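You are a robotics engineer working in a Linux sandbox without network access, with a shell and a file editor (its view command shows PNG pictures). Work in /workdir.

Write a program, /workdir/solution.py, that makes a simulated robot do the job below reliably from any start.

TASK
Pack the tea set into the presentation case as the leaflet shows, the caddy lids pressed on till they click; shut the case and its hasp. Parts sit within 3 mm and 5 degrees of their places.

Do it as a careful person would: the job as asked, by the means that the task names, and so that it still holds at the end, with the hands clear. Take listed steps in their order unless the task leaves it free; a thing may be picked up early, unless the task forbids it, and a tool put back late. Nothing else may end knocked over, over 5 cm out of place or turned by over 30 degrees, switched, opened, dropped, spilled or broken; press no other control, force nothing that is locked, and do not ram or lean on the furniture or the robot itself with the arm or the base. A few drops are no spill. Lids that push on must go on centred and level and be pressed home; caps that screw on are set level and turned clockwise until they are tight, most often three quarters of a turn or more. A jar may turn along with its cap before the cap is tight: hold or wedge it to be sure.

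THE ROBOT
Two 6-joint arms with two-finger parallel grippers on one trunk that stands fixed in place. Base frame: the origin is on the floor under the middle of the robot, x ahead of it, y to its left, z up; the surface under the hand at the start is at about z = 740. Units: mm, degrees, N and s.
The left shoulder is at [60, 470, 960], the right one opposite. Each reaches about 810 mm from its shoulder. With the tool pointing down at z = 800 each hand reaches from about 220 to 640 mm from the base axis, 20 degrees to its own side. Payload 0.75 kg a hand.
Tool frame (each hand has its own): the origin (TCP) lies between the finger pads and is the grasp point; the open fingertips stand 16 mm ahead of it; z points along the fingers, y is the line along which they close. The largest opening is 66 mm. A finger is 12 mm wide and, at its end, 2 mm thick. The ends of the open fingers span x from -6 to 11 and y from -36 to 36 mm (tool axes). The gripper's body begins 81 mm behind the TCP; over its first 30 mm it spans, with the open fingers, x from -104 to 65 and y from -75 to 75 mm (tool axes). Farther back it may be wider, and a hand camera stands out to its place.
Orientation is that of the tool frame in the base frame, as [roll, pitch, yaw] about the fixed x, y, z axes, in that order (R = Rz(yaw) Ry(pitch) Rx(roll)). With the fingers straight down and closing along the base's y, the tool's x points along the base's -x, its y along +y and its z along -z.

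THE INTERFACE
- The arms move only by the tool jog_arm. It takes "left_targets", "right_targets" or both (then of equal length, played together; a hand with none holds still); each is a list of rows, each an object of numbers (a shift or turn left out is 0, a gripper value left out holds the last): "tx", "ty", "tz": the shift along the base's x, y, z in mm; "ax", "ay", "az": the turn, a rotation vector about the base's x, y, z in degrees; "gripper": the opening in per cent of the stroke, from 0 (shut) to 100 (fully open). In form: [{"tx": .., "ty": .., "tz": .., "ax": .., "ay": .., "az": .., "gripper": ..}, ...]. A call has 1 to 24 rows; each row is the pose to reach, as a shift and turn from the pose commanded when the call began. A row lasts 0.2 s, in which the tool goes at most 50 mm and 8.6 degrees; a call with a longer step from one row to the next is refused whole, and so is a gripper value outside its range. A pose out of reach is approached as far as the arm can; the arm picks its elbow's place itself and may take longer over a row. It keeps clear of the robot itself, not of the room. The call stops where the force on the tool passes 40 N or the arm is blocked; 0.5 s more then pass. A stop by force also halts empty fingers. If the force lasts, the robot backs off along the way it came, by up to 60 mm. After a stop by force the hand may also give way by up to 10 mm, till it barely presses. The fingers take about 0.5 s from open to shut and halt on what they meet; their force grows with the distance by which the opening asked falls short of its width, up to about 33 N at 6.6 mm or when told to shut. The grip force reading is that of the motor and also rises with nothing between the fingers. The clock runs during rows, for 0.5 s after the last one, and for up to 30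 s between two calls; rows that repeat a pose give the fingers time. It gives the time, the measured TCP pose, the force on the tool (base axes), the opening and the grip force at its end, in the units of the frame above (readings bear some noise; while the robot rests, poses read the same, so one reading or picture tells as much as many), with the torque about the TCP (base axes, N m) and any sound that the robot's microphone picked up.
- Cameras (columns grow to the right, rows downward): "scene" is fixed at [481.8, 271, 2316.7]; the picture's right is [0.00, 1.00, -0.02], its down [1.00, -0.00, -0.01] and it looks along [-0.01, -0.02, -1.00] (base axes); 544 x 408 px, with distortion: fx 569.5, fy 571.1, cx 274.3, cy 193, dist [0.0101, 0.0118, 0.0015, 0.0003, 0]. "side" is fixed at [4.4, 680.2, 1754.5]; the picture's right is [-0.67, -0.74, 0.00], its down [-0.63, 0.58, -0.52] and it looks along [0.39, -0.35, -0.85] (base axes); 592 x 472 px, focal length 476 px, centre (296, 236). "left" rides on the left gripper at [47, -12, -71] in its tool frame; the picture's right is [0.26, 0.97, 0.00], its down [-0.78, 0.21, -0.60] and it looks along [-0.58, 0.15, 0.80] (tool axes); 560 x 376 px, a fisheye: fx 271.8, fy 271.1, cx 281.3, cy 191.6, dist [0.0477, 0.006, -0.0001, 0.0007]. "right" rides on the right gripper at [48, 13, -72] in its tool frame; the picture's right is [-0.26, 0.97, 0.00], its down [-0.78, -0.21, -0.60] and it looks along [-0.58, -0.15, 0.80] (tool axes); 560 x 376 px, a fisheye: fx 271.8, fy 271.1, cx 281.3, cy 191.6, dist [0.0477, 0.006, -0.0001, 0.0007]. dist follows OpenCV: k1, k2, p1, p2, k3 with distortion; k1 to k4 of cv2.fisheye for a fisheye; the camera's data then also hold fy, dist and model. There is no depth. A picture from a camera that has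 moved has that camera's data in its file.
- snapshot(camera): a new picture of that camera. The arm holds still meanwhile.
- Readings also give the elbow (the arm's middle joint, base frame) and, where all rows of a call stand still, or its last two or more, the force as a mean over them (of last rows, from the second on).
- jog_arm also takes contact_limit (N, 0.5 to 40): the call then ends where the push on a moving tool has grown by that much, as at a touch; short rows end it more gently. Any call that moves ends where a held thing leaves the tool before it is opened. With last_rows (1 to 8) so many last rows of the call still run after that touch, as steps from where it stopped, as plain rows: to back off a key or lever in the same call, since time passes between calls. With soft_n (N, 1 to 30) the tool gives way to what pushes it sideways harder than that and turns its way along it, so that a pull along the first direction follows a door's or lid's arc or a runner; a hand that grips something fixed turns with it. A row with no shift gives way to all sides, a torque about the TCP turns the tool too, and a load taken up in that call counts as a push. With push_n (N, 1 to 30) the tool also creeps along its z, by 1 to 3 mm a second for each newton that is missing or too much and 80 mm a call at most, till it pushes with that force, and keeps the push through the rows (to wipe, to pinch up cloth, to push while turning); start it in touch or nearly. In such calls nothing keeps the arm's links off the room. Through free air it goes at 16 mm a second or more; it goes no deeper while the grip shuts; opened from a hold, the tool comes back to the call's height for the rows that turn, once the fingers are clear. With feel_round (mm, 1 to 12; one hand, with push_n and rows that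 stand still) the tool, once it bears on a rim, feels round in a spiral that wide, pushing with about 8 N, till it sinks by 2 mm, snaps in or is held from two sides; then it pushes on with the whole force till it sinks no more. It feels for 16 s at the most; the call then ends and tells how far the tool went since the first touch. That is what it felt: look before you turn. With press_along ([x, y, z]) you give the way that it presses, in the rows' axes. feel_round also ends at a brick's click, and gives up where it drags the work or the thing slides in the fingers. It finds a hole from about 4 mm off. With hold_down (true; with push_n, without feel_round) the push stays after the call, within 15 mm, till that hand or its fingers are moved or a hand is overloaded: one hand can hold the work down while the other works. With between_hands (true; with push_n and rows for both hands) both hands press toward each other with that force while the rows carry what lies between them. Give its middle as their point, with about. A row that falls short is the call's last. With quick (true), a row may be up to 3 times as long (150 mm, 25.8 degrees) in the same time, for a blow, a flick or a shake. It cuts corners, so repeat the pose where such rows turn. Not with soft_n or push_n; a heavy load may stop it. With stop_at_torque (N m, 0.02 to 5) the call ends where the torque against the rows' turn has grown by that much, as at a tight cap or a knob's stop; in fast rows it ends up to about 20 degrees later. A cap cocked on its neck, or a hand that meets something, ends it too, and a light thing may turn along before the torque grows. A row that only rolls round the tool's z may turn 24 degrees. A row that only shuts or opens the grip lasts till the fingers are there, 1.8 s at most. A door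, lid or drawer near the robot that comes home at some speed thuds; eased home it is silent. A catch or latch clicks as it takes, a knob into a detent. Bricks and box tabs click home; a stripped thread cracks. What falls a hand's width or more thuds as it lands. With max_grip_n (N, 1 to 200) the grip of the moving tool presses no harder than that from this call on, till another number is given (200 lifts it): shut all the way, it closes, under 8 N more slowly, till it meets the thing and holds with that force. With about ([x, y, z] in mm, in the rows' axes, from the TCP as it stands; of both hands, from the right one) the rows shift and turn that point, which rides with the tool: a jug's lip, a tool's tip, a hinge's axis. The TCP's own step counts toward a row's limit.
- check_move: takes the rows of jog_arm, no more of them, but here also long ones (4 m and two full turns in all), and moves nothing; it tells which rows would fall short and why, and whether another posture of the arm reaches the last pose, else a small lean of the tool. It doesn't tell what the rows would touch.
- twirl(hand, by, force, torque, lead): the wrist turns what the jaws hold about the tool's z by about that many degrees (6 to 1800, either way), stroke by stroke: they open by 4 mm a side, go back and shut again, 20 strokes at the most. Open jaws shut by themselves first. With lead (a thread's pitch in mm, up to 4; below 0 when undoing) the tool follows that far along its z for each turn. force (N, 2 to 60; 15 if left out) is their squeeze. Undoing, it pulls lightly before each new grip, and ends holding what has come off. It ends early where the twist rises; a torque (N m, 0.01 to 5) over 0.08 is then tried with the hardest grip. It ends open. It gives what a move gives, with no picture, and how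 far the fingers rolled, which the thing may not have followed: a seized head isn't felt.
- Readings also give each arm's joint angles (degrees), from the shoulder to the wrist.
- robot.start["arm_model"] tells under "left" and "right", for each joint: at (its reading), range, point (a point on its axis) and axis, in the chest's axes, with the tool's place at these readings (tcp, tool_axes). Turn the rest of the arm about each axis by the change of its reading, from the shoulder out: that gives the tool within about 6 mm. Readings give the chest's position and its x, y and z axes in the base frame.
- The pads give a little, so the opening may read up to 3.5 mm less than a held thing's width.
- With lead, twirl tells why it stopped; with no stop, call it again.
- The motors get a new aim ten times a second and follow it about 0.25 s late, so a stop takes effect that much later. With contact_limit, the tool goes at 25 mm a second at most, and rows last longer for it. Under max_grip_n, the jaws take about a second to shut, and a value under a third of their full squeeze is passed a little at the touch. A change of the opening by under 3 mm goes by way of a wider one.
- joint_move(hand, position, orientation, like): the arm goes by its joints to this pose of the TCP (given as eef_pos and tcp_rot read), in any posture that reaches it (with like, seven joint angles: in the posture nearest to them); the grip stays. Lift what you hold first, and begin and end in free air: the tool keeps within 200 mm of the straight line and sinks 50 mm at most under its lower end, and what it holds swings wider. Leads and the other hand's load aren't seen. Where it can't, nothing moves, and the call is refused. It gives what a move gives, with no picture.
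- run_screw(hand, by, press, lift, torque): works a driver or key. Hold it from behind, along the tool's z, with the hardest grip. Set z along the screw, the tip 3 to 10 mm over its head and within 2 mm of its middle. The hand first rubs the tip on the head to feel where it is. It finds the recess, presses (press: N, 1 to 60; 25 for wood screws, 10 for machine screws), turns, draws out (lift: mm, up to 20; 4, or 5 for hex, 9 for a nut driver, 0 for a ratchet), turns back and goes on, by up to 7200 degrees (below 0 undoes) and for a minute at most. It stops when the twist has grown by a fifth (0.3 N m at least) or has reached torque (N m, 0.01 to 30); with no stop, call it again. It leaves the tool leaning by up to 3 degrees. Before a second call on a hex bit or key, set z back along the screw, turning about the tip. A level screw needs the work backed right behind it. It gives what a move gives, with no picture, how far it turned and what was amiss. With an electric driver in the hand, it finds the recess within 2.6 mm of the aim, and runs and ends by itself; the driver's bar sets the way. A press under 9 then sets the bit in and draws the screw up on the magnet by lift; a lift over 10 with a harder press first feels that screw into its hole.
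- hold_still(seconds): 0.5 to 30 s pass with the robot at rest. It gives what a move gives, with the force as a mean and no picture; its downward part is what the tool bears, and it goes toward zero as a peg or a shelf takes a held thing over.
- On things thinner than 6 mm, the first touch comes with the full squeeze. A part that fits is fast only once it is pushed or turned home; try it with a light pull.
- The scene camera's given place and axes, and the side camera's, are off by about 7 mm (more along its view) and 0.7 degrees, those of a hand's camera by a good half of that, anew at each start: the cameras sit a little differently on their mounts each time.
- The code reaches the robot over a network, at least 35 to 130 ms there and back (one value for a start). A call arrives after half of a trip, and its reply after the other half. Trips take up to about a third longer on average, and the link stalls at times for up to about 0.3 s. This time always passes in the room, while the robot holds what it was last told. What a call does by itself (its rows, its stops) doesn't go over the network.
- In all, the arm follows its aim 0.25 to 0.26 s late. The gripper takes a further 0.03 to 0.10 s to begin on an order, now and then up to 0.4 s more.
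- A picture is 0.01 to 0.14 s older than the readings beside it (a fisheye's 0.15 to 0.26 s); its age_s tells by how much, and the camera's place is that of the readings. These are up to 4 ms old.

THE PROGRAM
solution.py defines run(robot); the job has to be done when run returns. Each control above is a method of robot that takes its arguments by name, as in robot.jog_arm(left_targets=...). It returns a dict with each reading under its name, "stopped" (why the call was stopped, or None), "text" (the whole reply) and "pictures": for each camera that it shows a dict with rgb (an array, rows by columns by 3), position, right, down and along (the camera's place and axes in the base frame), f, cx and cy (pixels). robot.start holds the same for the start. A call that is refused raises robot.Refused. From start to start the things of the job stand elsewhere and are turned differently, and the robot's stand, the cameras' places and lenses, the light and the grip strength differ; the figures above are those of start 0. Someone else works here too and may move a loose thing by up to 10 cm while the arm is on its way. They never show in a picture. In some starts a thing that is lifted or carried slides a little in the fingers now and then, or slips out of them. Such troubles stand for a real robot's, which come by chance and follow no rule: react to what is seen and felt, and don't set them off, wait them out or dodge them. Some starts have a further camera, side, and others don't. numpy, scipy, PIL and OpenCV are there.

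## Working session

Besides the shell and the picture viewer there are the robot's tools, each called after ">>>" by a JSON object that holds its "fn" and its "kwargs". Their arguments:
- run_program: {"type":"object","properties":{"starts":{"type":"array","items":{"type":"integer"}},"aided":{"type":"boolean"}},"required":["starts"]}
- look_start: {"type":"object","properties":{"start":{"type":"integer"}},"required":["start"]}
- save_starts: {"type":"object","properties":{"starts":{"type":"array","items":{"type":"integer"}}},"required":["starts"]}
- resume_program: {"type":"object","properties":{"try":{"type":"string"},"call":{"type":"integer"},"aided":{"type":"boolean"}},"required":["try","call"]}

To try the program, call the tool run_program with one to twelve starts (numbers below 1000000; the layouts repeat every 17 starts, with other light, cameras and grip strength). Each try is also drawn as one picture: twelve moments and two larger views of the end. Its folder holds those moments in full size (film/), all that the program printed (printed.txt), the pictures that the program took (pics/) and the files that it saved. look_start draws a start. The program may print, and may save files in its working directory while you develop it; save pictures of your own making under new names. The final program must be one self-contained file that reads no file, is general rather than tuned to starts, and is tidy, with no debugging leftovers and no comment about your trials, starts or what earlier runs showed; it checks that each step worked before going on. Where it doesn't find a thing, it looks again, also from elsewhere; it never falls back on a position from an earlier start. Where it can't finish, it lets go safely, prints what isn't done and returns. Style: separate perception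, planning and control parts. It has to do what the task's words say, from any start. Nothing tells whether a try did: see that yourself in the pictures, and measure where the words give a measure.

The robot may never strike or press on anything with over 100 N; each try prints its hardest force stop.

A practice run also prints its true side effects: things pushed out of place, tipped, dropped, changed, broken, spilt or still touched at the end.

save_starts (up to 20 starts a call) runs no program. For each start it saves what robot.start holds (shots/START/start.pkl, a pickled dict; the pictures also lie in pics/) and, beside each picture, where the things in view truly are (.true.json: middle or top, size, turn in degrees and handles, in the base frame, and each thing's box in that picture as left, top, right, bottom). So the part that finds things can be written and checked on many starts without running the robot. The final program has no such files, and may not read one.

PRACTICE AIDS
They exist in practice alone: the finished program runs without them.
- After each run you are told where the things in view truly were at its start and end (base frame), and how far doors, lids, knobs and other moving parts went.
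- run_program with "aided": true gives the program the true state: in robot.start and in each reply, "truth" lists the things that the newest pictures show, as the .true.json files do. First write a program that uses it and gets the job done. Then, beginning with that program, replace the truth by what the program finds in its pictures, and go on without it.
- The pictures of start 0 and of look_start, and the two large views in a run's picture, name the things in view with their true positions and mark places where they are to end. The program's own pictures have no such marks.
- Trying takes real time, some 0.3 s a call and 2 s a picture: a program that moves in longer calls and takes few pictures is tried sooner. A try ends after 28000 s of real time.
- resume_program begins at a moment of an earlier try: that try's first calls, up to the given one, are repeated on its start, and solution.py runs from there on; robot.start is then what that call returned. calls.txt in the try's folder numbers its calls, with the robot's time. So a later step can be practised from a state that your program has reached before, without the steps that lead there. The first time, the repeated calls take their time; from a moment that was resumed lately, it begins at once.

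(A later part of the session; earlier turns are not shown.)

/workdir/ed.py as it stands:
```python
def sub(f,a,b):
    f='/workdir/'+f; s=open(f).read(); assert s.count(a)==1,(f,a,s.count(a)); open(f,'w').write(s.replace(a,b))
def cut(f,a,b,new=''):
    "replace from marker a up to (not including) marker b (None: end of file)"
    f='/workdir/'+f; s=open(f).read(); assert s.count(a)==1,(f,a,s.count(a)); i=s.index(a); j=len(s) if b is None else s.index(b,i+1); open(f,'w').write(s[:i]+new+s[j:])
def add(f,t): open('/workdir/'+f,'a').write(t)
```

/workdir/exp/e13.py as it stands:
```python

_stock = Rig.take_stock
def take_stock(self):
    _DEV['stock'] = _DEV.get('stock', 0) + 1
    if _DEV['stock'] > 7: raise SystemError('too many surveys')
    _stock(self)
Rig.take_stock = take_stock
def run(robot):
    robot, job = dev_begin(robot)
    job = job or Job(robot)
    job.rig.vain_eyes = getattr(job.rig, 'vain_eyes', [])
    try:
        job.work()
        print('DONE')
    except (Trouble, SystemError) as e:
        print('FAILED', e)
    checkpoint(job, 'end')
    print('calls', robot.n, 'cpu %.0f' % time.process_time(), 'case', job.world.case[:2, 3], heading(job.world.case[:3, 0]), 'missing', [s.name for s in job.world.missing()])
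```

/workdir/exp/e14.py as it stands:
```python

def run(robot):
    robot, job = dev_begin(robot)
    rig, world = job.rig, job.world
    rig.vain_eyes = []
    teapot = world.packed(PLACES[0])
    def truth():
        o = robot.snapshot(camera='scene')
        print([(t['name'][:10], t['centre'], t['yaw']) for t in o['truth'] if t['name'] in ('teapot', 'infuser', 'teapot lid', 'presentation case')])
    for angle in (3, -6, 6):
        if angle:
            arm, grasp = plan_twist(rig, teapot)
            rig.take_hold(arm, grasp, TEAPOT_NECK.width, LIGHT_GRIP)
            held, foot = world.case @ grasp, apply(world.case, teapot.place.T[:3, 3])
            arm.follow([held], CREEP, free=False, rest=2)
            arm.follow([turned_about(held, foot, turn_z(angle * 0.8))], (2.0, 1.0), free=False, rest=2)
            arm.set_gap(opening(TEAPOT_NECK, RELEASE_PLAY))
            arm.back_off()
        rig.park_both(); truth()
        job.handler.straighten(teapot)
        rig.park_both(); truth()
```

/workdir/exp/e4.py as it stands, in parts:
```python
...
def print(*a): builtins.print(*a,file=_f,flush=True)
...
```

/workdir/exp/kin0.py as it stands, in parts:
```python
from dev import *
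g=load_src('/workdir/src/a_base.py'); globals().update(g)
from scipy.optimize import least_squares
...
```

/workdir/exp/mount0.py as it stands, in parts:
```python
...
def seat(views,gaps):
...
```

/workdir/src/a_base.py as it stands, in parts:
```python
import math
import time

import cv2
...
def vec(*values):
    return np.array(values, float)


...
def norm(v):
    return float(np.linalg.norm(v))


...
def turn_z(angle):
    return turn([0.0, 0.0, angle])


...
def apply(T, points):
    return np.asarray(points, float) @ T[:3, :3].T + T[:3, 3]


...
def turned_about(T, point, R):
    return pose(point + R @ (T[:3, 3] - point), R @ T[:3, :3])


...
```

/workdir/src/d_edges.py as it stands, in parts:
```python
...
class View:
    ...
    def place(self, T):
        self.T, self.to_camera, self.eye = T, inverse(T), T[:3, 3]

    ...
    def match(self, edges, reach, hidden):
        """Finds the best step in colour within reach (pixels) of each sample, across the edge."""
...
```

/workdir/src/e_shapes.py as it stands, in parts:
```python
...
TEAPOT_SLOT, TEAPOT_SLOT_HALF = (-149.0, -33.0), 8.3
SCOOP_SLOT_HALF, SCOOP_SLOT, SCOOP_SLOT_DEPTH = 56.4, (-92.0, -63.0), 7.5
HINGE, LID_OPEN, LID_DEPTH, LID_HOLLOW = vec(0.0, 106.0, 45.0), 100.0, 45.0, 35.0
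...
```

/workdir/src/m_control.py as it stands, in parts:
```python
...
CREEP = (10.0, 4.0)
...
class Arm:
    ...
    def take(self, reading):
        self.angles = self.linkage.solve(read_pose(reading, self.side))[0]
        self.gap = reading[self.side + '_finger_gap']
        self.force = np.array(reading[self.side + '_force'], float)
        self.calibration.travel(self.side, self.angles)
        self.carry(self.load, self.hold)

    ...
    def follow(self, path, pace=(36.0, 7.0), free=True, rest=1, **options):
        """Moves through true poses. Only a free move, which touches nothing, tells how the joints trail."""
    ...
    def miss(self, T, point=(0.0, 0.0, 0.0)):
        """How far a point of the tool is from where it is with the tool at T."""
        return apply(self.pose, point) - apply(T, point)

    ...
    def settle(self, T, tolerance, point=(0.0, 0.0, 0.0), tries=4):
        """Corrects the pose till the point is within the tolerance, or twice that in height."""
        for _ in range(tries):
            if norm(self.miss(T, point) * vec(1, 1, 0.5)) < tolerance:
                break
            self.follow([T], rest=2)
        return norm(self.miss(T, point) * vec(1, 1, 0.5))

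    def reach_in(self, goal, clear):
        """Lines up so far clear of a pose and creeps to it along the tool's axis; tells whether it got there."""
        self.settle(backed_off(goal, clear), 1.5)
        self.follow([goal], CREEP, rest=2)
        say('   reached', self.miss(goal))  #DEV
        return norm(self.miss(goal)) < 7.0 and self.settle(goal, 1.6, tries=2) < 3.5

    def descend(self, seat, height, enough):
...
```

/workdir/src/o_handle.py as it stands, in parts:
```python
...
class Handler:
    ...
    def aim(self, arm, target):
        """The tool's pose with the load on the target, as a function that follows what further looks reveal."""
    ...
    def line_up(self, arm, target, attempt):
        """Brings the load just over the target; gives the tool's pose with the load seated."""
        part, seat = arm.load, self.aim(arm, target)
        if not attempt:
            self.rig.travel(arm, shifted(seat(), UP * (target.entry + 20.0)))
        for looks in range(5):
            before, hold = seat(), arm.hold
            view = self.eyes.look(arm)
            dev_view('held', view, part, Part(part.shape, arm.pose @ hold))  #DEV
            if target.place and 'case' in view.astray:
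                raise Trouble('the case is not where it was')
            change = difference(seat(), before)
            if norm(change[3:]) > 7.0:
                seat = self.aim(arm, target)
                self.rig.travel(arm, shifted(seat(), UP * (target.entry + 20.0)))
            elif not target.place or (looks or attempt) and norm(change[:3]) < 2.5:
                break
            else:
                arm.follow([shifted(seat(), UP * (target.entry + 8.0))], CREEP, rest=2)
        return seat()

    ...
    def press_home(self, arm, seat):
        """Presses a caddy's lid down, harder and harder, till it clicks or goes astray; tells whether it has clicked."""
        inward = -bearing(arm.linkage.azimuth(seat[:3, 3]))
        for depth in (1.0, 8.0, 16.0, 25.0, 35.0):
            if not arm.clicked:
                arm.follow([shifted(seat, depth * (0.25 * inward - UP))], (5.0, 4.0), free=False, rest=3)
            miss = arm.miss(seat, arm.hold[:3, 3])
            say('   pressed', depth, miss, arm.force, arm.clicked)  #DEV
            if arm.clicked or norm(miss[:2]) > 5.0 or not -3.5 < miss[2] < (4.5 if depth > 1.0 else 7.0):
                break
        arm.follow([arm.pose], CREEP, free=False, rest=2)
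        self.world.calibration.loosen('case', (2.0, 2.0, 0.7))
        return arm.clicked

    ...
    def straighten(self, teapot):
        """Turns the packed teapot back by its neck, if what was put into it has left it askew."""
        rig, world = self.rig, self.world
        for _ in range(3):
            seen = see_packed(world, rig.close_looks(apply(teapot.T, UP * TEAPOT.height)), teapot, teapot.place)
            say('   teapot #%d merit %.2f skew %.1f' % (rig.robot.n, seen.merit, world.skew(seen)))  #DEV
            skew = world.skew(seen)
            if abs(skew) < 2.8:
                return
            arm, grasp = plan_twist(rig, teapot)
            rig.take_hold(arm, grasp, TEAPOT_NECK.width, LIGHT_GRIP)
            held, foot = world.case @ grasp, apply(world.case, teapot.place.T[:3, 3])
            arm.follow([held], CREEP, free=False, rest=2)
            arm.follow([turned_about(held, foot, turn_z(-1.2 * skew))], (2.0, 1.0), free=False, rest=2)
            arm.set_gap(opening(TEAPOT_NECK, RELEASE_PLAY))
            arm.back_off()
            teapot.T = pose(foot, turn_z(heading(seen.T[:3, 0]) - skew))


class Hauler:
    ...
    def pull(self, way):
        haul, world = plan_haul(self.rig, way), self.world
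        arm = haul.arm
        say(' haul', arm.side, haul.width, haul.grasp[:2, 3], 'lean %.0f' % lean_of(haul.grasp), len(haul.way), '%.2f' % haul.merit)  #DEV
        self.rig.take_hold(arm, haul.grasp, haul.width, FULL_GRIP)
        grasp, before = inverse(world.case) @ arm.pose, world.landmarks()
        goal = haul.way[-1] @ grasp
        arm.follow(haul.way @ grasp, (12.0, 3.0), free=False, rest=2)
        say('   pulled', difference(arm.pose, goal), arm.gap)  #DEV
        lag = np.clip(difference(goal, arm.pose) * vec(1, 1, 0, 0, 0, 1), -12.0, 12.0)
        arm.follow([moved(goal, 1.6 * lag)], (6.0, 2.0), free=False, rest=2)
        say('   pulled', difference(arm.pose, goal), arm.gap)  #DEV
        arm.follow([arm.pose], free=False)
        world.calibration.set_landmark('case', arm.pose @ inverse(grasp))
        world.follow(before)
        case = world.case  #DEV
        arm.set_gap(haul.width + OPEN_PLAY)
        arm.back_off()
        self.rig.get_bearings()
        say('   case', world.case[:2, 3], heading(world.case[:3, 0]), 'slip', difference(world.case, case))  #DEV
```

```bash
cd /workdir; cat > exp/gs.py <<'EOF'
"gs.py RUNPREFIX.. -> how the tool moves during the grip"
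import re,glob,sys,collections,numpy as np
np.set_printoptions(precision=1,suppress=True,linewidth=220)
D=collections.defaultdict(list); vec=lambda s: np.array(s.split(),float)
for pre in sys.argv[1:]:
  for f in sorted(glob.glob('runs/%s*/log.txt'%pre)):
    for l in open(f):
        m=re.match(r'\s+reached \[(.*?)\]',l)
        if m: r=vec(m[1])
        m=re.match(r'\s+grip \[(.*?)\] gap (\S+) width (\S+)',l)
        if m: D[round(float(m[3]))].append(np.r_[r,vec(m[1])])
for k,v in sorted(D.items()): v=np.array(v); print(k,len(v),'reached',v[:,:3].mean(0),v[:,:3].std(0),'grip',v[:,3:].mean(0),v[:,3:].std(0),'min z',np.sort(v[:,5])[:3])
EOF
./py exp/gs.py 025 031 034
cat > /tmp/e.py <<'EOF'
from ed import *
sub('src/m_control.py','''        return norm(self.miss(goal)) < 7.0 and self.settle(goal, 1.6, tries=2) < 3.5
''','''        arrived = norm(self.miss(goal)) < 7.0 and self.settle(goal, 1.6, tries=2) < 3.5
        self.relax()
        return arrived

    def relax(self):
        """Takes the strain off the joints, so that the tool neither presses nor creeps on."""
        self.follow([self.pose], free=False)
''')
sub('src/o_handle.py',"        arm.follow([arm.pose], CREEP, free=False, rest=2)\n","        arm.relax()\n")
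sub('src/o_handle.py',"        arm.follow([arm.pose], free=False)\n","        arm.relax()\n")
sub('src/o_handle.py',"""            held, foot = world.case @ grasp, apply(world.case, teapot.place.T[:3, 3])
            arm.follow([held], CREEP, free=False, rest=2)
            arm.follow([turned_about(held, foot, turn_z(-1.2 * skew))], (2.0, 1.0), free=False, rest=2)
""","""            foot = apply(world.case, teapot.place.T[:3, 3])
            arm.follow([turned_about(arm.pose, foot, turn_z(-1.2 * skew))], (2.0, 1.0), free=False, rest=2)
""")
sub('exp/e14.py',"""            arm.follow([held], CREEP, free=False, rest=2)
""","""            held = arm.pose
""")
sub('src/o_handle.py',"abs(skew) < 2.8","abs(skew) < 2.4")
sub('exp/e14.py',"(3, -6, 6)","(3, -9, 9, -6)")
EOF
./py /tmp/e.py; ./build exp/rec.py exp/wrap.py exp/e14.py
```

```text
13 21 reached [-0.1  0.3 -0.1] [0.7 0.6 0.6] grip [ 0.1  0.  -0.6] [0.9 0.9 0.6] min z [-1.7 -1.7 -1.3]
24 24 reached [-0.3  0.1 -0.2] [0.5 0.7 0.7] grip [-0.1  0.  -0.6] [0.8 0.7 0.8] min z [-2.8 -2.2 -1.7]
42 57 reached [0. 0. 0.] [0.8 0.7 0.9] grip [ 0.1  0.2 -0.2] [0.9 0.7 1. ] min z [-2.3 -2.  -1.7]
43 48 reached [0.1 0.  0.2] [0.8 0.7 0.7] grip [ 0.6  0.4 -0. ] [1.  1.  0.8] min z [-1.6 -1.2 -1.1]
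46 21 reached [-0.3  0.2  0.1] [0.9 0.7 0.7] grip [-0.1  0.3 -0.5] [1.3 0.8 0.8] min z [-2.2 -1.6 -1.4]
50 94 reached [-0.1  0.1 -0. ] [0.7 0.8 1. ] grip [ 0.2  0.1 -0.5] [1.  0.8 1.2] min z [-6.2 -3.2 -2.9]
51 21 reached [-0.2  0.  -0.3] [1.1 0.7 1.1] grip [ 0.1 -0.1 -0.4] [1.1 0.6 1.2] min z [-3.3 -2.3 -2.3]
56 104 reached [-0.  0.  0.] [0.7 0.7 0.9] grip [ 0.2  0.2 -0.5] [1.  0.8 1.2] min z [-4.7 -4.6 -3.3]
59 20 reached [0.1 0.3 0.1] [0.5 0.6 0.6] grip [-0.2  0.1 -0.5] [0.4 0.5 0.7] min z [-1.6 -1.3 -1.2]
3558 solution.py
```

>>> {"fn": "resume_program", "kwargs": {"try": "034_start8", "call": 200, "aided": true}}

```text
start 8: the program ran to its end; ended at 515 s after 95 calls; force stops 0; side effects: none; picture: runs/037_start8/film.png
truly, at the start (base frame, mm): presentation case middle [482.0, 10.0, 762.0], turned -175.0 degrees; teapot middle [278.0, 377.0, 770.0], turned -99.0 degrees; infuser middle [304.0, 240.0, 764.0], turned -138.0 degrees; teapot lid middle [392.0, 204.0, 757.0], turned -66.0 degrees; pitcher middle [524.0, 514.0, 765.0], turned -174.0 degrees; tea sieve middle [600.0, 273.0, 757.0], turned -17.0 degrees; red caddy middle [397.0, 419.0, 777.0], turned 86.0 degrees; green caddy middle [514.0, 378.0, 777.0], turned 132.0 degrees; bamboo saucer middle [319.0, -221.0, 755.0], turned -170.0 degrees; flowered cup middle [560.0, -418.0, 765.0], turned 81.0 degrees; bamboo saucer middle [341.0, -317.0, 755.0], turned 83.0 degrees; flowered cup middle [569.0, -341.0, 765.0], turned 34.0 degrees; bamboo saucer middle [537.0, -208.0, 755.0], turned 59.0 degrees; flowered cup middle [364.0, -487.0, 757.0], turned 111.0 degrees; bamboo saucer middle [459.0, -369.0, 755.0], turned -15.0 degrees; flowered cup middle [725.0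, -252.0, 757.0], turned 93.0 degrees
truly, at the end (base frame, mm): presentation case middle [464.0, 18.0, 762.0], turned -90.0 degrees; teapot middle [519.0, 109.0, 774.0], turned -93.0 degrees; infuser middle [521.0, 109.0, 785.0], turned 116.0 degrees; teapot lid middle [520.0, 109.0, 808.0], turned -139.0 degrees; pitcher middle [522.0, 6.0, 777.0], turned 97.0 degrees; tea sieve middle [521.0, 6.0, 801.0], turned -42.0 degrees; red caddy middle [397.0, 419.0, 777.0], turned 86.0 degrees; green caddy middle [514.0, 378.0, 777.0], turned 132.0 degrees; bamboo saucer middle [321.0, -229.0, 755.0], turned -170.0 degrees; flowered cup middle [562.0, -426.0, 765.0], turned 81.0 degrees; bamboo saucer middle [343.0, -325.0, 755.0], turned 83.0 degrees; flowered cup middle [571.0, -349.0, 765.0], turned 34.0 degrees; bamboo saucer middle [539.0, -216.0, 755.0], turned 59.0 degrees; flowered cup middle [364.0, -487.0, 757.0], turned 111.0 degrees; bamboo saucer middle [461.0, -377.0, 755.0], turned -16.0 degrees; flowered cup middle [725.0, -252.0, 757.0], turned 93.0 degrees
[('presentati', [464.0, 18.0, 762.0], -90.0), ('teapot', [520.0, 109.0, 774.0], -86.0), ('infuser', [521.0, 108.0, 785.0], 124.0), ('teapot lid', [521.0, 108.0, 808.0], -132.0)]
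[('presentati', [464.0, 18.0, 762.0], -90.0), ('teapot', [520.0, 109.0, 774.0], -86.0), ('infuser', [521.0, 108.0, 785.0], 124.0), ('teapot lid', [521.0, 108.0, 808.0], -132.0)]
[('presentati', [464.0, 18.0, 762.0], -90.0), ('teapot', [520.0, 109.0, 774.0], -93.0), ('infuser', [521.0, 108.0, 785.0], 117.0), ('teapot lid', [521.0, 108.0, 808.0], -139.0)]
[('presentati', [464.0, 18.0, 762.0], -90.0), ('teapot', [520.0, 109.0, 774.0], -93.0), ('infuser', [521.0, 108.0, 785.0], 117.0), ('teapot lid', [521.0, 108.0, 808.0], -139.0)]
[('presentati', [464.0, 18.0, 762.0], -90.0), ('teapot', [521.0, 109.0, 774.0], -87.0), ('infuser', [522.0, 108.0, 785.0], 124.0), ('teapot lid', [522.0, 108.0, 808.0], -132.0)]
[('presentati', [464.0, 18.0, 762.0], -90.0), ('teapot', [520.0, 110.0, 774.0], -90.0), ('infuser', [522.0, 109.0, 785.0], 121.0), ('teapot lid', [521.0, 109.0, 808.0], -135.0)]
[('presentati', [464.0, 18.0, 762.0], -90.0), ('teapot', [519.0, 109.0, 774.0], -93.0), ('infuser', [521.0, 109.0, 785.0], 116.0), ('teapot lid', [520.0, 109.0, 808.0], -139.0)]
[('presentati', [464.0, 18.0, 762.0], -90.0), ('teapot', [519.0, 109.0, 774.0], -93.0), ('infuser', [521.0, 109.0, 785.0], 116.0), ('teapot lid', [520.0, 109.0, 808.0], -139.0)]
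```

```bash
cd /workdir; cut -c1-200 runs/037_start8/log.txt
```

```text
   reached [-0.8  0.2  0.2]
   grip [-0.9  0.5  0. ] gap 45.1
   teapot #17 merit 0.37 skew 2.0
   reached [-0.4  0.2 -0.1]
   grip [ 0.3 -0.1  0.5] gap 45.7
   teapot #37 merit 0.44 skew -1.2
   reached [ 0.4  0.3 -0.5]
   grip [0.2 0.1 0. ] gap 45.2
   teapot #57 merit 0.44 skew 2.6
   reached [-1.   2.2 -4.3]
   grip [ 0.4  0.7 -0.4] gap 45.6
   teapot #73 merit 0.44 skew -0.3
   reached [-0.7  0.8 -1.2]
   grip [-0.4  0.4 -1.1] gap 45.9
   teapot #93 merit 0.44 skew -2.3
```

```bash
cd /workdir; cat > /tmp/e.py <<'EOF'
from ed import *
sub('src/o_handle.py',"abs(skew) < 2.4","abs(skew) < 2.0")
sub('src/o_handle.py',"-1.2 * skew","-1.3 * skew")
sub('src/a_base.py',"import time\n","import time  #DEV\n")
EOF
./py /tmp/e.py
cat > final <<'EOF'
#!/bin/bash
cd /workdir; cat src/*.py | grep -v '#DEV$' > solution.py; python3 -m py_compile solution.py && wc -l solution.py && python3 exp/lint.py
EOF
chmod +x final
cat > exp/lint.py <<'EOF'
import ast,re,builtins,symtable,collections
s=open('/workdir/solution.py').read(); t=ast.parse(s)
words=collections.Counter(re.findall(r'[A-Za-z_]\w*',s))
top=set()
st=symtable.symtable(s,'s','exec'); top={x.get_name() for x in st.get_symbols() if x.is_assigned() or x.is_imported() or x.is_namespace()}
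def walk(tb):
    for x in tb.get_symbols():
        n=x.get_name()
        if x.is_global() and x.is_referenced() and n not in top and not hasattr(builtins,n): print('undefined',n,tb.get_name())
    for c in tb.get_children(): walk(c)
walk(st)
for n in sorted(top):
    if words[n]<2 and n!='run': print('unused global',n)
for f in ast.walk(t):
    if isinstance(f,ast.FunctionDef):
        if words[f.name]<2 and not f.name.startswith('__') and f.name!='run': print('unused def',f.name)
        loads={n.id for n in ast.walk(f) if isinstance(n,ast.Name) and isinstance(n.ctx,ast.Load)}
        for n in ast.walk(f):
            if isinstance(n,ast.Name) and isinstance(n.ctx,ast.Store) and n.id not in loads and n.id!='_': print('unused local',n.id,f.name)
        for a in f.args.args:
            if a.arg not in loads and a.arg!='self': print('unused arg',a.arg,f.name)
attrs=collections.Counter(n.attr for n in ast.walk(t) if isinstance(n,ast.Attribute) and isinstance(n.ctx,ast.Load))
for a in sorted({n.attr for n in ast.walk(t) if isinstance(n,ast.Attribute) and isinstance(n.ctx,ast.Store)}):
    if not attrs[a]: print('attribute never read',a)
L=[len(l) for l in s.split('\n')]; print('longest',max(L),'over 120:',sum(l>120 for l in L),'over 130:',sum(l>130 for l in L))
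EOF
./final; grep -n "DEV\|say(\|dev_" solution.py | head
```

```text
3424 solution.py
unused global SCOOP_SLOT_HALF
unused arg eye outline
unused local weights __init__
unused local weights __init__
unused local weights explain
unused local weights explain
unused local part line_up
unused local hold line_up
attribute never read force
longest 142 over 120: 58 over 130: 6
```

```bash
cd /workdir; cat > /tmp/e.py <<'EOF'
from ed import *
sub('src/e_shapes.py',"SCOOP_SLOT_HALF, SCOOP_SLOT, SCOOP_SLOT_DEPTH = 56.4, (-92.0, -63.0), 7.5","SCOOP_SLOT, SCOOP_SLOT_DEPTH = (-92.0, -63.0), 7.5")
sub('src/o_handle.py',"        part, seat = arm.load, self.aim(arm, target)\n","        seat = self.aim(arm, target)\n")
sub('src/o_handle.py',"            before, hold = seat(), arm.hold\n","            before = seat()\n            part, hold = arm.load, arm.hold  #DEV\n")
sub('src/m_control.py',"reading[self.side + '_force'], float)\n","reading[self.side + '_force'], float)  #DEV\n")
EOF
./py /tmp/e.py; ./final; (timeout 500 ./py exp/mock.py 6 2>&1 | tail -3); ./build exp/rec.py exp/wrap.py exp/e13.py
```

```text
3423 solution.py
unused arg eye outline
unused local weights __init__
unused local weights __init__
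unused local weights explain
unused local weights explain
longest 142 over 120: 58 over 130: 6
 lid left lean 50 40
 hasp left lean 42
calls 473 cpu 24
3556 solution.py
```

>>> {"fn": "run_program", "kwargs": {"starts": [0,4,6,41,47,49], "aided": true}}

```text
start 0: the program ran to its end; ended at 1290 s after 694 calls; force stops 0; side effects: none; picture: runs/038_start0/film.png
truly, at the start (base frame, mm): presentation case middle [495.0, 180.0, 762.0], turned -9.0 degrees; teapot middle [343.0, 543.0, 773.0], turned -90.0 degrees; infuser middle [256.0, 389.0, 757.0], turned 88.0 degrees; teapot lid middle [622.0, 674.0, 752.0], turned -16.0 degrees; pitcher middle [424.0, 557.0, 773.0], turned -70.0 degrees; tea sieve middle [494.0, 405.0, 757.0], turned 65.0 degrees; red caddy middle [580.0, 601.0, 777.0], turned -177.0 degrees; green caddy middle [595.0, 396.0, 777.0], turned -166.0 degrees; bamboo saucer middle [328.0, -13.0, 754.0], turned -47.0 degrees; flowered cup middle [619.0, 2.0, 757.0], turned 177.0 degrees; bamboo saucer middle [395.0, -332.0, 747.0], turned -3.0 degrees; flowered cup middle [570.0, -162.0, 765.0], turned -88.0 degrees; bamboo saucer middle [430.0, -61.0, 755.0], turned -90.0 degrees; flowered cup middle [401.0, -224.0, 765.0], turned -98.0 degrees; bamboo saucer middle [381.0, -142.0, 755.0], turned -2.0 degrees; flowered cup middle [684.0, -176.0, 757.0], turned -161.0 degrees
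truly, at the end (base frame, mm): presentation case middle [471.0, 172.0, 762.0], turned -90.0 degrees; teapot middle [526.0, 263.0, 774.0], turned -89.0 degrees; infuser middle [525.0, 261.0, 785.0], turned -87.0 degrees; teapot lid middle [526.0, 261.0, 808.0], turned 141.0 degrees; pitcher middle [527.0, 159.0, 777.0], turned -160.0 degrees; tea sieve middle [527.0, 160.0, 801.0], turned -74.0 degrees; red caddy middle [526.0, 98.0, 781.0], turned 85.0 degrees; green caddy middle [527.0, 47.0, 781.0], turned 64.0 degrees; bamboo saucer middle [451.0, 282.0, 779.0], turned -12.0 degrees; bamboo saucer middle [451.0, 62.0, 779.0], turned 127.0 degrees; flowered cup middle [449.0, 208.0, 793.0], turned -18.0 degrees; bamboo saucer middle [450.0, 209.0, 779.0], turned 98.0 degrees; flowered cup middle [450.0, 135.0, 793.0], turned -45.0 degrees; bamboo saucer middle [449.0, 135.0, 779.0], turned -40.0 degrees; flowered cup middle [450.0, 61.0, 793.0], turned -138.0 degrees; bamboo scoop middle [398.0, 171.0, 782.0], turned 90.0 degrees
turning the case toward the robot: the left arm finds no free way
turning the case toward the robot: the sieve is not where it was
DONE
calls 694 cpu 140 case [479.9 168.5] -91.00165453710542 missing []

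start 4: the program ran to its end; ended at 1052 s after 651 calls; force stops 0; side effects: none; picture: runs/038_start4/film.png
truly, at the start (base frame, mm): presentation case middle [544.0, 14.0, 762.0], turned -87.0 degrees; teapot middle [355.0, 380.0, 773.0], turned 176.0 degrees; infuser middle [329.0, 175.0, 756.0], turned -148.0 degrees; teapot lid middle [659.0, 247.0, 760.0], turned 9.0 degrees; pitcher middle [468.0, 525.0, 765.0], turned -10.0 degrees; tea sieve middle [359.0, 91.0, 749.0], turned -154.0 degrees; red caddy middle [450.0, 220.0, 777.0], turned -176.0 degrees; green caddy middle [448.0, 361.0, 777.0], turned -180.0 degrees; bamboo saucer middle [342.0, -76.0, 747.0], turned 111.0 degrees; flowered cup middle [311.0, -163.0, 759.0], turned -117.0 degrees; bamboo saucer middle [479.0, -321.0, 755.0], turned -110.0 degrees; flowered cup middle [699.0, -421.0, 759.0], turned 57.0 degrees; bamboo saucer middle [452.0, -207.0, 755.0], turned 177.0 degrees; flowered cup middle [607.0, -259.0, 765.0], turned 98.0 degrees; bamboo saucer middle [544.0, -474.0, 747.0], turned -44.0 degrees; flowered cup middle [348.0, -295.0, 765.0], turned -81.0 degrees
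truly, at the end (base frame, mm): presentation case middle [499.0, 17.0, 762.0], turned -88.0 degrees; teapot middle [551.0, 110.0, 774.0], turned -87.0 degrees; infuser middle [551.0, 109.0, 785.0], turned 64.0 degrees; teapot lid middle [550.0, 109.0, 808.0], turned 68.0 degrees; pitcher middle [555.0, 8.0, 777.0], turned 157.0 degrees; tea sieve middle [555.0, 8.0, 801.0], turned 166.0 degrees; red caddy middle [558.0, -54.0, 781.0], turned 142.0 degrees; green caddy middle [561.0, -105.0, 781.0], turned 38.0 degrees; bamboo saucer middle [473.0, 127.0, 779.0], turned 124.0 degrees; flowered cup middle [311.0, -163.0, 759.0], turned -117.0 degrees; bamboo saucer middle [480.0, -20.0, 779.0], turned -77.0 degrees; flowered cup middle [699.0, -421.0, 759.0], turned 57.0 degrees; bamboo saucer middle [476.0, 52.0, 779.0], turned 157.0 degrees; flowered cup middle [607.0, -259.0, 765.0], turned 98.0 degrees; bamboo saucer middle [483.0, -97.0, 779.0], turned -7.0 degrees; flowered cup middle [348.0, -295.0, 765.0], turned -81.0 degrees
packing the red caddy: the red caddy has slipped out of the fingers
packing the red caddy: the red caddy is not where it was
packing the saucer 4: the saucer has slipped out of the fingers
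packing the saucer 4: the saucer is not between the fingers
packing the saucer 4: the saucer cannot be taken as it lies
packing the saucer 4: the saucer cannot be taken as it lies
packing the saucer 4: the saucer cannot be taken as it lies
FAILED too many surveys
calls 651 cpu 105 case [504.2  16.3] -87.67540142215508 missing ['saucer']

start 6: the program ran to its end; ended at 842 s after 503 calls; force stops 0; side effects: none; picture: runs/038_start6/film.png
truly, at the start (base frame, mm): presentation case middle [566.0, 143.0, 762.0], turned 175.0 degrees; teapot middle [445.0, 588.0, 773.0], turned -163.0 degrees; infuser middle [428.0, 456.0, 764.0], turned -47.0 degrees; teapot lid middle [516.0, 371.0, 760.0], turned 2.0 degrees; pitcher middle [616.0, 382.0, 773.0], turned 14.0 degrees; tea sieve middle [351.0, 479.0, 757.0], turned -91.0 degrees; red caddy middle [447.0, 386.0, 777.0], turned 16.0 degrees; green caddy middle [617.0, 454.0, 777.0], turned -100.0 degrees; bamboo saucer middle [369.0, -102.0, 755.0], turned -6.0 degrees; flowered cup middle [487.0, -137.0, 765.0], turned 10.0 degrees; bamboo saucer middle [360.0, -188.0, 755.0], turned 152.0 degrees; flowered cup middle [374.0, -283.0, 765.0], turned -149.0 degrees; bamboo saucer middle [592.0, -314.0, 755.0], turned 75.0 degrees; flowered cup middle [603.0, -112.0, 765.0], turned 145.0 degrees; bamboo saucer middle [546.0, -230.0, 755.0], turned 107.0 degrees; flowered cup middle [722.0, -200.0, 757.0], turned 136.0 degrees
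truly, at the end (base frame, mm): presentation case middle [482.0, 125.0, 762.0], turned -87.0 degrees; teapot middle [532.0, 217.0, 774.0], turned -85.0 degrees; infuser middle [533.0, 215.0, 785.0], turned 168.0 degrees; teapot lid middle [532.0, 215.0, 808.0], turned -119.0 degrees; pitcher middle [538.0, 115.0, 777.0], turned -111.0 degrees; tea sieve middle [537.0, 115.0, 801.0], turned 130.0 degrees; red caddy middle [541.0, 53.0, 781.0], turned -46.0 degrees; green caddy middle [543.0, 2.0, 781.0], turned 154.0 degrees; bamboo saucer middle [456.0, 234.0, 779.0], turned -134.0 degrees; flowered cup middle [487.0, -137.0, 765.0], turned 10.0 degrees; bamboo saucer middle [360.0, -188.0, 755.0], turned 152.0 degrees; flowered cup middle [374.0, -283.0, 765.0], turned -149.0 degrees; bamboo saucer middle [592.0, -314.0, 755.0], turned 75.0 degrees; flowered cup middle [603.0, -112.0, 765.0], turned 145.0 degrees; bamboo saucer middle [546.0, -230.0, 755.0], turned 107.0 degrees; flowered cup middle [722.0, -200.0, 757.0], turned 136.0 degrees
packing the teapot lid: the teapot lid is not where it was
packing the saucer 1: the saucer has slipped out of the fingers
packing the saucer 1: the saucer cannot be taken as it lies
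packing the saucer 1: the saucer cannot be taken as it lies
packing the saucer 1: the saucer cannot be taken as it lies
packing the saucer 1: the saucer cannot be taken as it lies
FAILED packing the saucer 1 has failed
calls 503 cpu 85 case [482.3 129.8] -87.14833360169291 missing []

start 41: the program ran to its end; ended at 1216 s after 809 calls; force stops 0; side effects: none; picture: runs/038_start41/film.png
truly, at the start (base frame, mm): presentation case middle [551.0, 23.0, 762.0], turned 21.0 degrees; teapot middle [312.0, 347.0, 773.0], turned -179.0 degrees; infuser middle [295.0, 175.0, 759.0], turned 28.0 degrees; teapot lid middle [301.0, 115.0, 752.0], turned 34.0 degrees; pitcher middle [333.0, 489.0, 769.0], turned 39.0 degrees; tea sieve middle [587.0, 526.0, 749.0], turned -126.0 degrees; red caddy middle [468.0, 358.0, 777.0], turned -55.0 degrees; green caddy middle [537.0, 277.0, 777.0], turned 105.0 degrees; bamboo saucer middle [294.0, -20.0, 747.0], turned -131.0 degrees; flowered cup middle [441.0, -273.0, 765.0], turned 95.0 degrees; bamboo saucer middle [432.0, -180.0, 755.0], turned -5.0 degrees; flowered cup middle [270.0, -354.0, 760.0], turned -131.0 degrees; bamboo saucer middle [716.0, -321.0, 747.0], turned -174.0 degrees; flowered cup middle [531.0, -303.0, 765.0], turned 88.0 degrees; bamboo saucer middle [372.0, -436.0, 754.0], turned 165.0 degrees; flowered cup middle [325.0, -229.0, 765.0], turned -146.0 degrees
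truly, at the end (base frame, mm): presentation case middle [476.0, 15.0, 762.0], turned -88.0 degrees; teapot middle [529.0, 103.0, 774.0], turned -88.0 degrees; infuser middle [528.0, 103.0, 785.0], turned -177.0 degrees; teapot lid middle [529.0, 102.0, 808.0], turned -52.0 degrees; pitcher middle [532.0, 4.0, 777.0], turned -92.0 degrees; tea sieve middle [531.0, 5.0, 801.0], turned -172.0 degrees; red caddy middle [534.0, -56.0, 781.0], turned -130.0 degrees; green caddy middle [536.0, -108.0, 781.0], turned 20.0 degrees; bamboo saucer middle [451.0, 124.0, 779.0], turned -103.0 degrees; flowered cup middle [453.0, 52.0, 793.0], turned 76.0 degrees; bamboo saucer middle [454.0, 52.0, 779.0], turned 28.0 degrees; flowered cup middle [457.0, -97.0, 793.0], turned 104.0 degrees; bamboo saucer middle [456.0, -22.0, 779.0], turned -131.0 degrees; flowered cup middle [456.0, -23.0, 793.0], turned 125.0 degrees; bamboo saucer middle [457.0, -96.0, 779.0], turned -131.0 degrees; flowered cup middle [450.0, 124.0, 793.0], turned -98.0 degrees
packing the teapot: the teapot has slipped out of the fingers
DONE
calls 809 cpu 99 case [479.   18.8] -87.86251213910192 missing []

start 47: the program ran to its end; ended at 1106 s after 703 calls; force stops 0; side effects: none; picture: runs/038_start47/film.png
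truly, at the start (base frame, mm): presentation case middle [471.0, 70.0, 762.0], turned -90.0 degrees; teapot middle [311.0, 467.0, 773.0], turned -153.0 degrees; infuser middle [422.0, 374.0, 764.0], turned -137.0 degrees; teapot lid middle [270.0, 375.0, 752.0], turned 99.0 degrees; pitcher middle [591.0, 316.0, 773.0], turned -70.0 degrees; tea sieve middle [501.0, 313.0, 757.0], turned -9.0 degrees; red caddy middle [312.0, 143.0, 769.0], turned 26.0 degrees; green caddy middle [560.0, 575.0, 769.0], turned 66.0 degrees; bamboo saucer middle [306.0, 62.0, 747.0], turned -72.0 degrees; flowered cup middle [437.0, -179.0, 765.0], turned -13.0 degrees; bamboo saucer middle [294.0, -288.0, 755.0], turned -62.0 degrees; flowered cup middle [357.0, -400.0, 765.0], turned -144.0 degrees; bamboo saucer middle [579.0, -360.0, 755.0], turned 161.0 degrees; flowered cup middle [700.0, -104.0, 757.0], turned -117.0 degrees; bamboo saucer middle [732.0, -213.0, 747.0], turned -118.0 degrees; flowered cup middle [459.0, -262.0, 765.0], turned 46.0 degrees
truly, at the end (base frame, mm): presentation case middle [452.0, 89.0, 762.0], turned -91.0 degrees; teapot middle [508.0, 181.0, 774.0], turned -89.0 degrees; infuser middle [508.0, 179.0, 785.0], turned 97.0 degrees; teapot lid middle [508.0, 179.0, 808.0], turned -9.0 degrees; pitcher middle [508.0, 77.0, 777.0], turned -67.0 degrees; tea sieve middle [507.0, 78.0, 801.0], turned -141.0 degrees; red caddy middle [508.0, 14.0, 781.0], turned -56.0 degrees; green caddy middle [508.0, -37.0, 781.0], turned -62.0 degrees; bamboo saucer middle [430.0, 201.0, 779.0], turned -99.0 degrees; flowered cup middle [430.0, 200.0, 793.0], turned 26.0 degrees; bamboo saucer middle [431.0, 126.0, 779.0], turned -26.0 degrees; flowered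 cup middle [429.0, -22.0, 793.0], turned -108.0 degrees; bamboo saucer middle [430.0, -21.0, 779.0], turned 178.0 degrees; flowered cup middle [431.0, 127.0, 793.0], turned 123.0 degrees; bamboo scoop middle [379.0, 90.0, 782.0], turned 89.0 degrees; red caddy lid middle [508.0, 14.0, 805.0], turned -148.0 degrees
packing the saucer 3: the saucer has slipped out of the fingers
DONE
calls 703 cpu 87 case [450.1  90.1] -90.63267292710398 missing []

start 49: the program ran to its end; ended at 1288 s after 737 calls; force stops 1, the hardest at 40 N; side effects: none; picture: runs/038_start49/film.png
truly, at the start (base frame, mm): presentation case middle [622.0, 218.0, 762.0], turned -19.0 degrees; teapot middle [351.0, 570.0, 773.0], turned 34.0 degrees; infuser middle [476.0, 544.0, 764.0], turned 95.0 degrees; teapot lid middle [635.0, 439.0, 760.0], turned -101.0 degrees; pitcher middle [386.0, 372.0, 765.0], turned -11.0 degrees; tea sieve middle [649.0, 719.0, 749.0], turned -121.0 degrees; red caddy middle [569.0, 496.0, 777.0], turned -156.0 degrees; green caddy middle [495.0, 466.0, 777.0], turned 64.0 degrees; bamboo saucer middle [374.0, 240.0, 747.0], turned 64.0 degrees; flowered cup middle [660.0, -52.0, 765.0], turned -87.0 degrees; bamboo saucer middle [671.0, -163.0, 755.0], turned 129.0 degrees; flowered cup middle [323.0, -19.0, 757.0], turned -164.0 degrees; bamboo saucer middle [420.0, -1.0, 755.0], turned -159.0 degrees; flowered cup middle [554.0, -251.0, 757.0], turned 93.0 degrees; bamboo saucer middle [373.0, 108.0, 747.0], turned 6.0 degrees; flowered cup middle [379.0, -184.0, 765.0], turned -166.0 degrees
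truly, at the end (base frame, mm): presentation case middle [503.0, 114.0, 762.0], turned -117.0 degrees; teapot middle [595.0, 169.0, 781.0], turned -117.0 degrees; infuser middle [603.0, 163.0, 788.0], turned -88.0 degrees; teapot lid middle [617.0, 156.0, 804.0], turned -40.0 degrees; pitcher middle [547.0, 77.0, 777.0], turned -102.0 degrees; tea sieve middle [546.0, 78.0, 801.0], turned 136.0 degrees; red caddy middle [519.0, 23.0, 781.0], turned 100.0 degrees; green caddy middle [495.0, -24.0, 781.0], turned -34.0 degrees; bamboo saucer middle [535.0, 223.0, 779.0], turned 52.0 degrees; flowered cup middle [309.0, 586.0, 757.0], turned -41.0 degrees; bamboo saucer middle [468.0, 92.0, 779.0], turned -178.0 degrees; flowered cup middle [360.0, 536.0, 765.0], turned -73.0 degrees; bamboo saucer middle [502.0, 157.0, 779.0], turned -156.0 degrees; flowered cup middle [530.0, -353.0, 762.0], turned 134.0 degrees; bamboo saucer middle [435.0, 25.0, 779.0], turned -20.0 degrees; flowered cup middle [339.0, -276.0, 765.0], turned -171.0 degrees
packing the cup 1: the cup is not where it was
packing the cup 1: the left arm was held up on its way
packing the cup 1: the left arm finds no free way
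packing the cup 1: the left arm was held up on its way
packing the cup 1: the cup is not where it was
packing the cup 1: the cup has slipped out of the fingers
packing the cup 1: the case is not where it was
packing the cup 1: the cup is not seen where it was set down
FAILED too many troubles
calls 737 cpu 145 case [658.9  28.7] 62.14804192625582 missing []
```

```bash
cd /workdir; for r in 4 6 41 47; do echo "=== $r"; grep -B9 -A1 "trouble.*slipped" runs/038_start$r/log.txt | cut -c1-200; done
```

```text
=== 4
   judged [-0.5  0.5  1.1] tilt 1.6 turned 0.0 aside 0.7 raised 1.5 astride 0.9
== checkpoint 178 packing the red caddy t 321.7 cpu 50
 leg red caddy left risk 0.79 lean 0 tilt 0 [329.8   1.6 740. ]
   hover #180 red caddy merit 0.73 d [ 0.2 -0.  -0.4  0.  -0.  -0.1] tilt 0.0 {'c': '60/66', 'l': '29/30'} 
   hover #182 red caddy merit 0.76 d [ 0.4 -0.1 -0.2  0.  -0.   0. ] tilt 0.0 {'c': '52/57', 'l': '24/25'} 
   reached [-0.2  0.4  0.5]
   grip [ 0.1 -0.2  0.3] gap 40.7 width 41.93636363636364
   put risk 0.05
   call 187 jog_arm {'stopped': 'stopped in row 9 (left hand): the held thing left the tool; the commanded pose is now the measured one'}
!! trouble: the red caddy has slipped out of the fingers 
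   case seen [(67352, 100.0)]
--
   judged [ 1.5  0.3 -0.2] tilt 1.0 turned 0.0 aside 1.6 raised 0.3 astride 0.0
== checkpoint 484 packing the saucer 4 t 793.0 cpu 77
 leg saucer 4 right risk 0.18 lean 0 tilt 0 final
   hover #486 saucer merit 0.83 d [-0.9 -1.7 -0.2  0.   0.  -0.1] tilt 0.0 {'r': '17/18'} 
   hover #488 saucer merit 0.87 d [-0.6 -0.8  0.4 -0.  -0.   1.2] tilt 0.0 {'r': '14/15'} 
   reached [-0.4 -0.7 -0.3]
   grip [-0.2 -0.3 -0.1] gap 53.6 width 56.07121212121213
   put risk 0.07
   call 493 jog_arm {'stopped': 'stopped in row 8 (right hand): the held thing left the tool; the commanded pose is now the measured one'}
!! trouble: the saucer has slipped out of the fingers 
   case seen [(54616, 100.0)]
=== 6
   left #354 saucer merit 0.77 d [ 0.3 -1.3  4.2 -2.1 -0.1  0.1] tilt 2.1 {'c': '66/70', 'l': '20/23'} 
   judged [ 0.3 -1.1  4.2] tilt 2.1 turned 0.0 aside 1.1 raised 5.2 astride 0.0
== checkpoint 354 packing the saucer 1 t 582.8 cpu 52
 leg saucer 1 left risk 0.18 lean 2 tilt 2 final
   hover #356 saucer merit 0.64 d [-0.5  1.4 -1.3  3.   2.9  7.4] tilt 2.9 {'c': '64/68', 'l': '11/24'} 
   hover #358 saucer merit 0.83 d [ 0.6 -0.2 -2.2  0.2 -0.9 -0.8] tilt 2.1 {'c': '39/45', 'l': '13/14'} 
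   reached [ 0.3 -0.2  0.3]
   grip [ 1.6 -1.1  1.6] gap 53.5 width 56.07121212121213
   call 363 jog_arm {'stopped': 'stopped in row 5 (left hand): the held thing left the tool; the commanded pose is now the measured one'}
!! trouble: the saucer has slipped out of the fingers 
   case seen [(79128, 100.0)]
=== 41
   case [477.5  21. ] -88.33496177279238 slip [1.1 0.5 0.  0.  0.  1. ]
== checkpoint 86 packing the teapot t 172.8 cpu 39
 leg teapot left risk 0.63 lean 10 tilt 0 final
   hover #88 teapot merit 0.71 d [ 0.8  0.   0.5 -0.   0.   0.2] tilt 0.0 {'c': '18/20', 'l': '47/48'} 
   hover #90 teapot merit 0.75 d [ 0.1  0.   0.1  0.   0.  -0. ] tilt 0.0 {'c': '10/12', 'l': '43/44'} 
   reached [-0.6 -0.5  0.5]
   grip [-0.5 -0.9  0.4] gap 59.5 width 59.45
   put risk 0.22
   call 95 jog_arm {'stopped': 'stopped in row 8 (left hand): the held thing left the tool; the commanded pose is now the measured one'}
!! trouble: the teapot has slipped out of the fingers 
   case seen [(84104, 100.0)]
=== 47
   left #346 saucer merit 0.82 d [-1.3 -0.6 -1.  -0.  -0.   2.4] tilt 0.0 {'c': '29/32', 'l': '43/45'} 
== checkpoint 346 packing the saucer 3 t 568.2 cpu 52
 leg saucer 3 left risk 0.24 lean 0 tilt 0 final
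   hover #349 saucer merit 0.86 d [ 0.3  0.3 -0.1  0.   0.  -0.1] tilt 0.0 {'c': '86/90', 'r': '32/34'} 
   hover #351 saucer merit 0.90 d [-0.3 -0.   0.1  0.   0.  -0. ] tilt 0.0 {'c': '49/51', 'r': '5/6'} 
   reached [1.2 0.1 0.9]
   grip [1.1 0.1 1. ] gap 54.1 width 56.07121212121213
   put risk 0.06
   call 357 jog_arm {'stopped': 'stopped in row 8 (left hand): the held thing left the tool; the commanded pose is now the measured one'}
!! trouble: the saucer has slipped out of the fingers 
   case seen [(72056, 100.0)]
```

```bash
cd /workdir; grep -n -A90 "checkpoint.*packing the cup 1" runs/038_start49/log.txt | cut -c1-220 | head -120
```

```text
323:== checkpoint 495 packing the cup 1 t 821.0 cpu 78
324- leg cup 1 left risk 0.16 lean 0 tilt 0 final
325-   hover #497 cup merit 0.79 d [ 0.1 -0.3  0.5 -0.   0.  -0.4] tilt 0.0 {'c': '31/41', 'r': '53/58'} 
326-   hover #499 cup merit 0.78 d [ 0.9 -0.  -0.  -0.   0.   0. ] tilt 0.0 {'c': '22/30', 'r': '47/51'} 
327-   reached [ 0.5 -0.1 -0.2]
328-   grip [ 0.6  2.3 -1.6] gap 47.6 width 49.6
329-   put risk 0.06
330-   held #505 cup merit 0.68 d [-0.4  0.3 -1.2 -0.2  0.9  0.1] tilt 1.1 {'c': '20/44', 'l': '15/23'} 
331-   held #507 cup merit 0.69 d [ 0.7 -0.1 -0.4 -0.4 -0.8 -0. ] tilt 0.8 {'c': '27/37', 'l': '19/20'} 
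332-   above [-0.4  1.3  0.1] stop 0.0
333-   entered [ 1.9 -1.2  5.2] entry 9.0 turn [-0.1 -0.4  0.1]
334-   lowered [ 2.2 -1.2  4.9] aim 0.0
335-   centred [ 1.2 -0.7  4.8]
336-   lowered [ 2.2 -0.9  4.4] aim 0.0
337-   lowered [ 3.5 -1.4  2.3] aim -3.5
338-   left #521 cup merit 0.47 d [-6.2 -1.5  4.9 -2.3 -0.7  0. ] tilt 2.4 {'c': '48/62', 'l': '32/39'} 
339-   judged [-5.8 -0.5  4.9] tilt 2.4 turned 0.0 aside 5.8 raised 5.4 astride 7.1
340:== checkpoint 521 packing the cup 1 t 861.8 cpu 84
341- leg cup 1 left risk 0.17 lean 2 tilt 2 final
342-   hover #523 cup merit 0.44 d [-1.7 -1.9  0.9 -4.   0.9 -0.2] tilt 6.3 {'c': '77/85', 'l': '19/24'} 
343-!! trouble: the cup is not where it was 
344-   case seen [(28432, 100.0)]
345-   call 535 jog_arm {'stopped': 'stopped in row 11 (left hand): the force on the tool passed its limit at 40 N (the readings are from after the stop); the commanded pose is now the measured one'}
346-!! trouble: the left arm was held up on its way 
347-   case seen [(29056, 100.0)]
348:== checkpoint 538 packing the cup 1 t 888.1 cpu 89
349- leg cup 1 right risk 1.54 lean 45 tilt 0 [378.5 -12.1 748. ]
350-   hover #541 cup merit 0.73 d [-0.5 -0.6  0.6 -0.   0.   0. ] tilt 0.0 {'r': '28/29'} 
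351-   hover #543 cup merit 0.70 d [-0.1 -0.3  0.2  0.  -0.   0. ] tilt 0.0 {'r': '26/27'} 
352-   reached [1.1 1.2 0.6]
353-   grip [1.5 1.  2.5] gap 48.9 width 49.6
354-   put risk 0.33
355-   held #551 cup merit 0.59 d [-2.1 -0.4  0.7 -0.3  0.7  0.1] tilt 0.7 {'r': '28/29'} 
356-   above [-1.3  0.4 -1.1] stop 0.0
357-   lowered [0.  0.9 1.1] aim 0.0
358-   left #556 cup merit 0.72 d [-1.1  0.3  0.4  0.  -0.   0.1] tilt 0.0 {'c': '12/13', 'r': '67/69'} 
359:== checkpoint 556 packing the cup 1 t 922.1 cpu 92
360- leg cup 1 left risk 0.29 lean 10 tilt 0 final
361-   hover #560 cup merit 0.78 d [-0.4  0.3 -0.2 -0.   0.  -1.7] tilt 0.0 {'c': '23/24', 'l': '15/20', 'r': '43/44'} 
362-   hover #562 cup merit 0.78 d [ 0.1  0.  -0.1 -0.   0.  -0. ] tilt 0.0 {'c': '7/8', 'l': '4/7', 'r': '40/42'} 
363-   reached [-2.7  0.5 -1.4]
364-   grip [-0.7 -1.4  1.4] gap 47.6 width 49.6
365-   put risk 0.07
366-!! trouble: the left arm finds no free way 
367-   case seen [(28944, 100.0)]
368-   put risk 0.08
369-   held #576 cup merit 0.72 d [ 0.4  0.7 -0.   0.1 -0.3  0. ] tilt 0.3 {'l': '21/22'} 
370-   above [-0.1 -0.9  0.1] stop 0.0
371-   lowered [-0.9 -0.7  0.8] aim 0.0
372-   left #581 cup merit 0.79 d [-0.9 -0.3  0.4 -0.   0.   5.2] tilt 0.0 {'l': '34/35'} 
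373:== checkpoint 581 packing the cup 1 t 973.8 cpu 100
374- leg cup 1 left risk 0.27 lean 10 tilt 0 final
375-   hover #583 cup merit 0.78 d [-0.2 -0.4  0.5 -0.   0.  -0.1] tilt 0.0 {'l': '30/31'} 
376-   hover #585 cup merit 0.78 d [-0.  -0.1  0.  -0.  -0.  -0. ] tilt 0.0 {'l': '29/30'} 
377-   reached [-0.7  0.4 -0.6]
378-   grip [-0.4  0.8 -0.4] gap 48.2 width 49.6
379-   put risk 0.08
380-!! trouble: the left arm was held up on its way 
381-   case seen [(27624, 100.0)]
382-   put risk 0.08
383-   held #597 cup merit 0.76 d [ 0.  -0.2  0.8  0.7 -0.1  0. ] tilt 0.6 {'l': '7/8'} 
384-   above [-0.6 -0.3 -0.1] stop 0.0
385-   lowered [-0.1  0.6  0.5] aim 0.0
386-   left #602 cup merit 0.78 d [-0.9  0.8  0.5 -0.  -0.  -0.3] tilt 0.0 {'l': '22/23'} 
387:== checkpoint 602 packing the cup 1 t 1007.6 cpu 103
388- leg cup 1 right risk 0.98 lean 0 tilt 0 [353.  -99.7 748. ]
389-   hover #606 cup merit 0.10 d [14.9 -1.8  0.   0.   0.  -0. ] tilt 0.0 {'r': '40/43'} 
390-!! trouble: the cup is not where it was 
391-   case seen [(27544, 100.0)]
392-  stock [('cup', np.float64(0.64), array([461., 217., 795.]), 54), ('cup', np.float64(0.61), array([ 523., -355.,  765.]), 0)] unsure 2 spots 3 missing ['cup', 'cup']
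393-  stock [('cup', np.float64(0.69), array([460., 217., 798.]), 53), ('cup', np.float64(0.6), array([ 524., -355.,  765.]), 0)] unsure 0 spots 1 missing []
394:== checkpoint 659 packing the cup 1 t 1130.0 cpu 124
395- leg cup 1 left risk 0.56 lean 23 tilt 53 final
396-   hover #661 cup merit 0.75 d [-1.8  1.1 -0.9  1.  -1.9  4.1] tilt 54.3 {'c': '41/72', 'l': '75/83'} 
397-   hover #663 cup merit 0.72 d [ 0.2 -0.2 -1.1 -1.8 -1.6  0.7] tilt 53.2 {'c': '32/40', 'l': '79/83'} 
398-   reached [ 0.2  0.9 -1.3]
399-   grip [ 0.3  1.  -0.8] gap 47.3 width 49.6
400-   put risk 0.21
401-   call 668 jog_arm {'stopped': 'stopped in row 8 (left hand): the held thing left the tool; the commanded pose is now the measured one'}
402-!! trouble: the cup has slipped out of the fingers 
403-   case seen [(26776, 100.0)]
404-  stock [('cup', np.float64(0.67), array([465., 210., 794.]), 19)] unsure 1 spots 2 missing ['cup']
405-  stock [('cup', np.float64(0.78), array([464., 209., 797.]), 20)] unsure 0 spots 1 missing []
406:== checkpoint 712 packing the cup 1 t 1236.3 cpu 141
407- leg cup 1 left risk 0.46 lean 10 tilt 20 final
408-   hover #715 cup merit 0.70 d [-0.8 -0.7 -0.6 -1.1  0.1 -0.3] tilt 21.6 {'c': '64/78', 'l': '62/67'} 
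409-   hover #717 cup merit 0.70 d [-0.4  0.5 -0.8 -0.1  0.1 -0. ] tilt 21.7 {'c': '46/57', 'l': '65/67'} 
410-   reached [0.4 0.  0.5]
411-   grip [ 0.7 -0.3  0.6] gap 47.1 width 49.6
412-   put risk 0.16
413-   held #724 cup merit 0.56 d [-3.6  1.2 -0.5  1.7  5.3  0.2] tilt 4.1 {'c': '4/41'} ['case']
414-!! trouble: the case is not where it was 
415-   case seen [(38512, 100.0)]
416-   put risk 0.22
417-   held #729 cup merit 0.61 d [ -2.3 -10.1  10.3 -25.    5.8   0.5] tilt 25.9 {'l': '17/18'} 
418-   put risk 0.87
419-   held #731 cup merit 0.68 d [-0.6  0.2 -1.   0.1  1.5 -0.3] tilt 1.8 {'l': '37/38'} 
420-   above [ 0.  -0.4  1.1] stop 0.0
421-   lowered [-0.   0.9  2.2] aim 0.0
422-   lowered [0.1 1.3 0.6] aim -2.2
423-   left #737 cup merit 0.43 d [-5.8  1.2 -0.1  0.  -0.   0. ] tilt 0.0 {'l': '36/37'} 
424-!! trouble: the cup is not seen where it was set down 
425-== checkpoint 737 end t 1288.1 cpu 145
```

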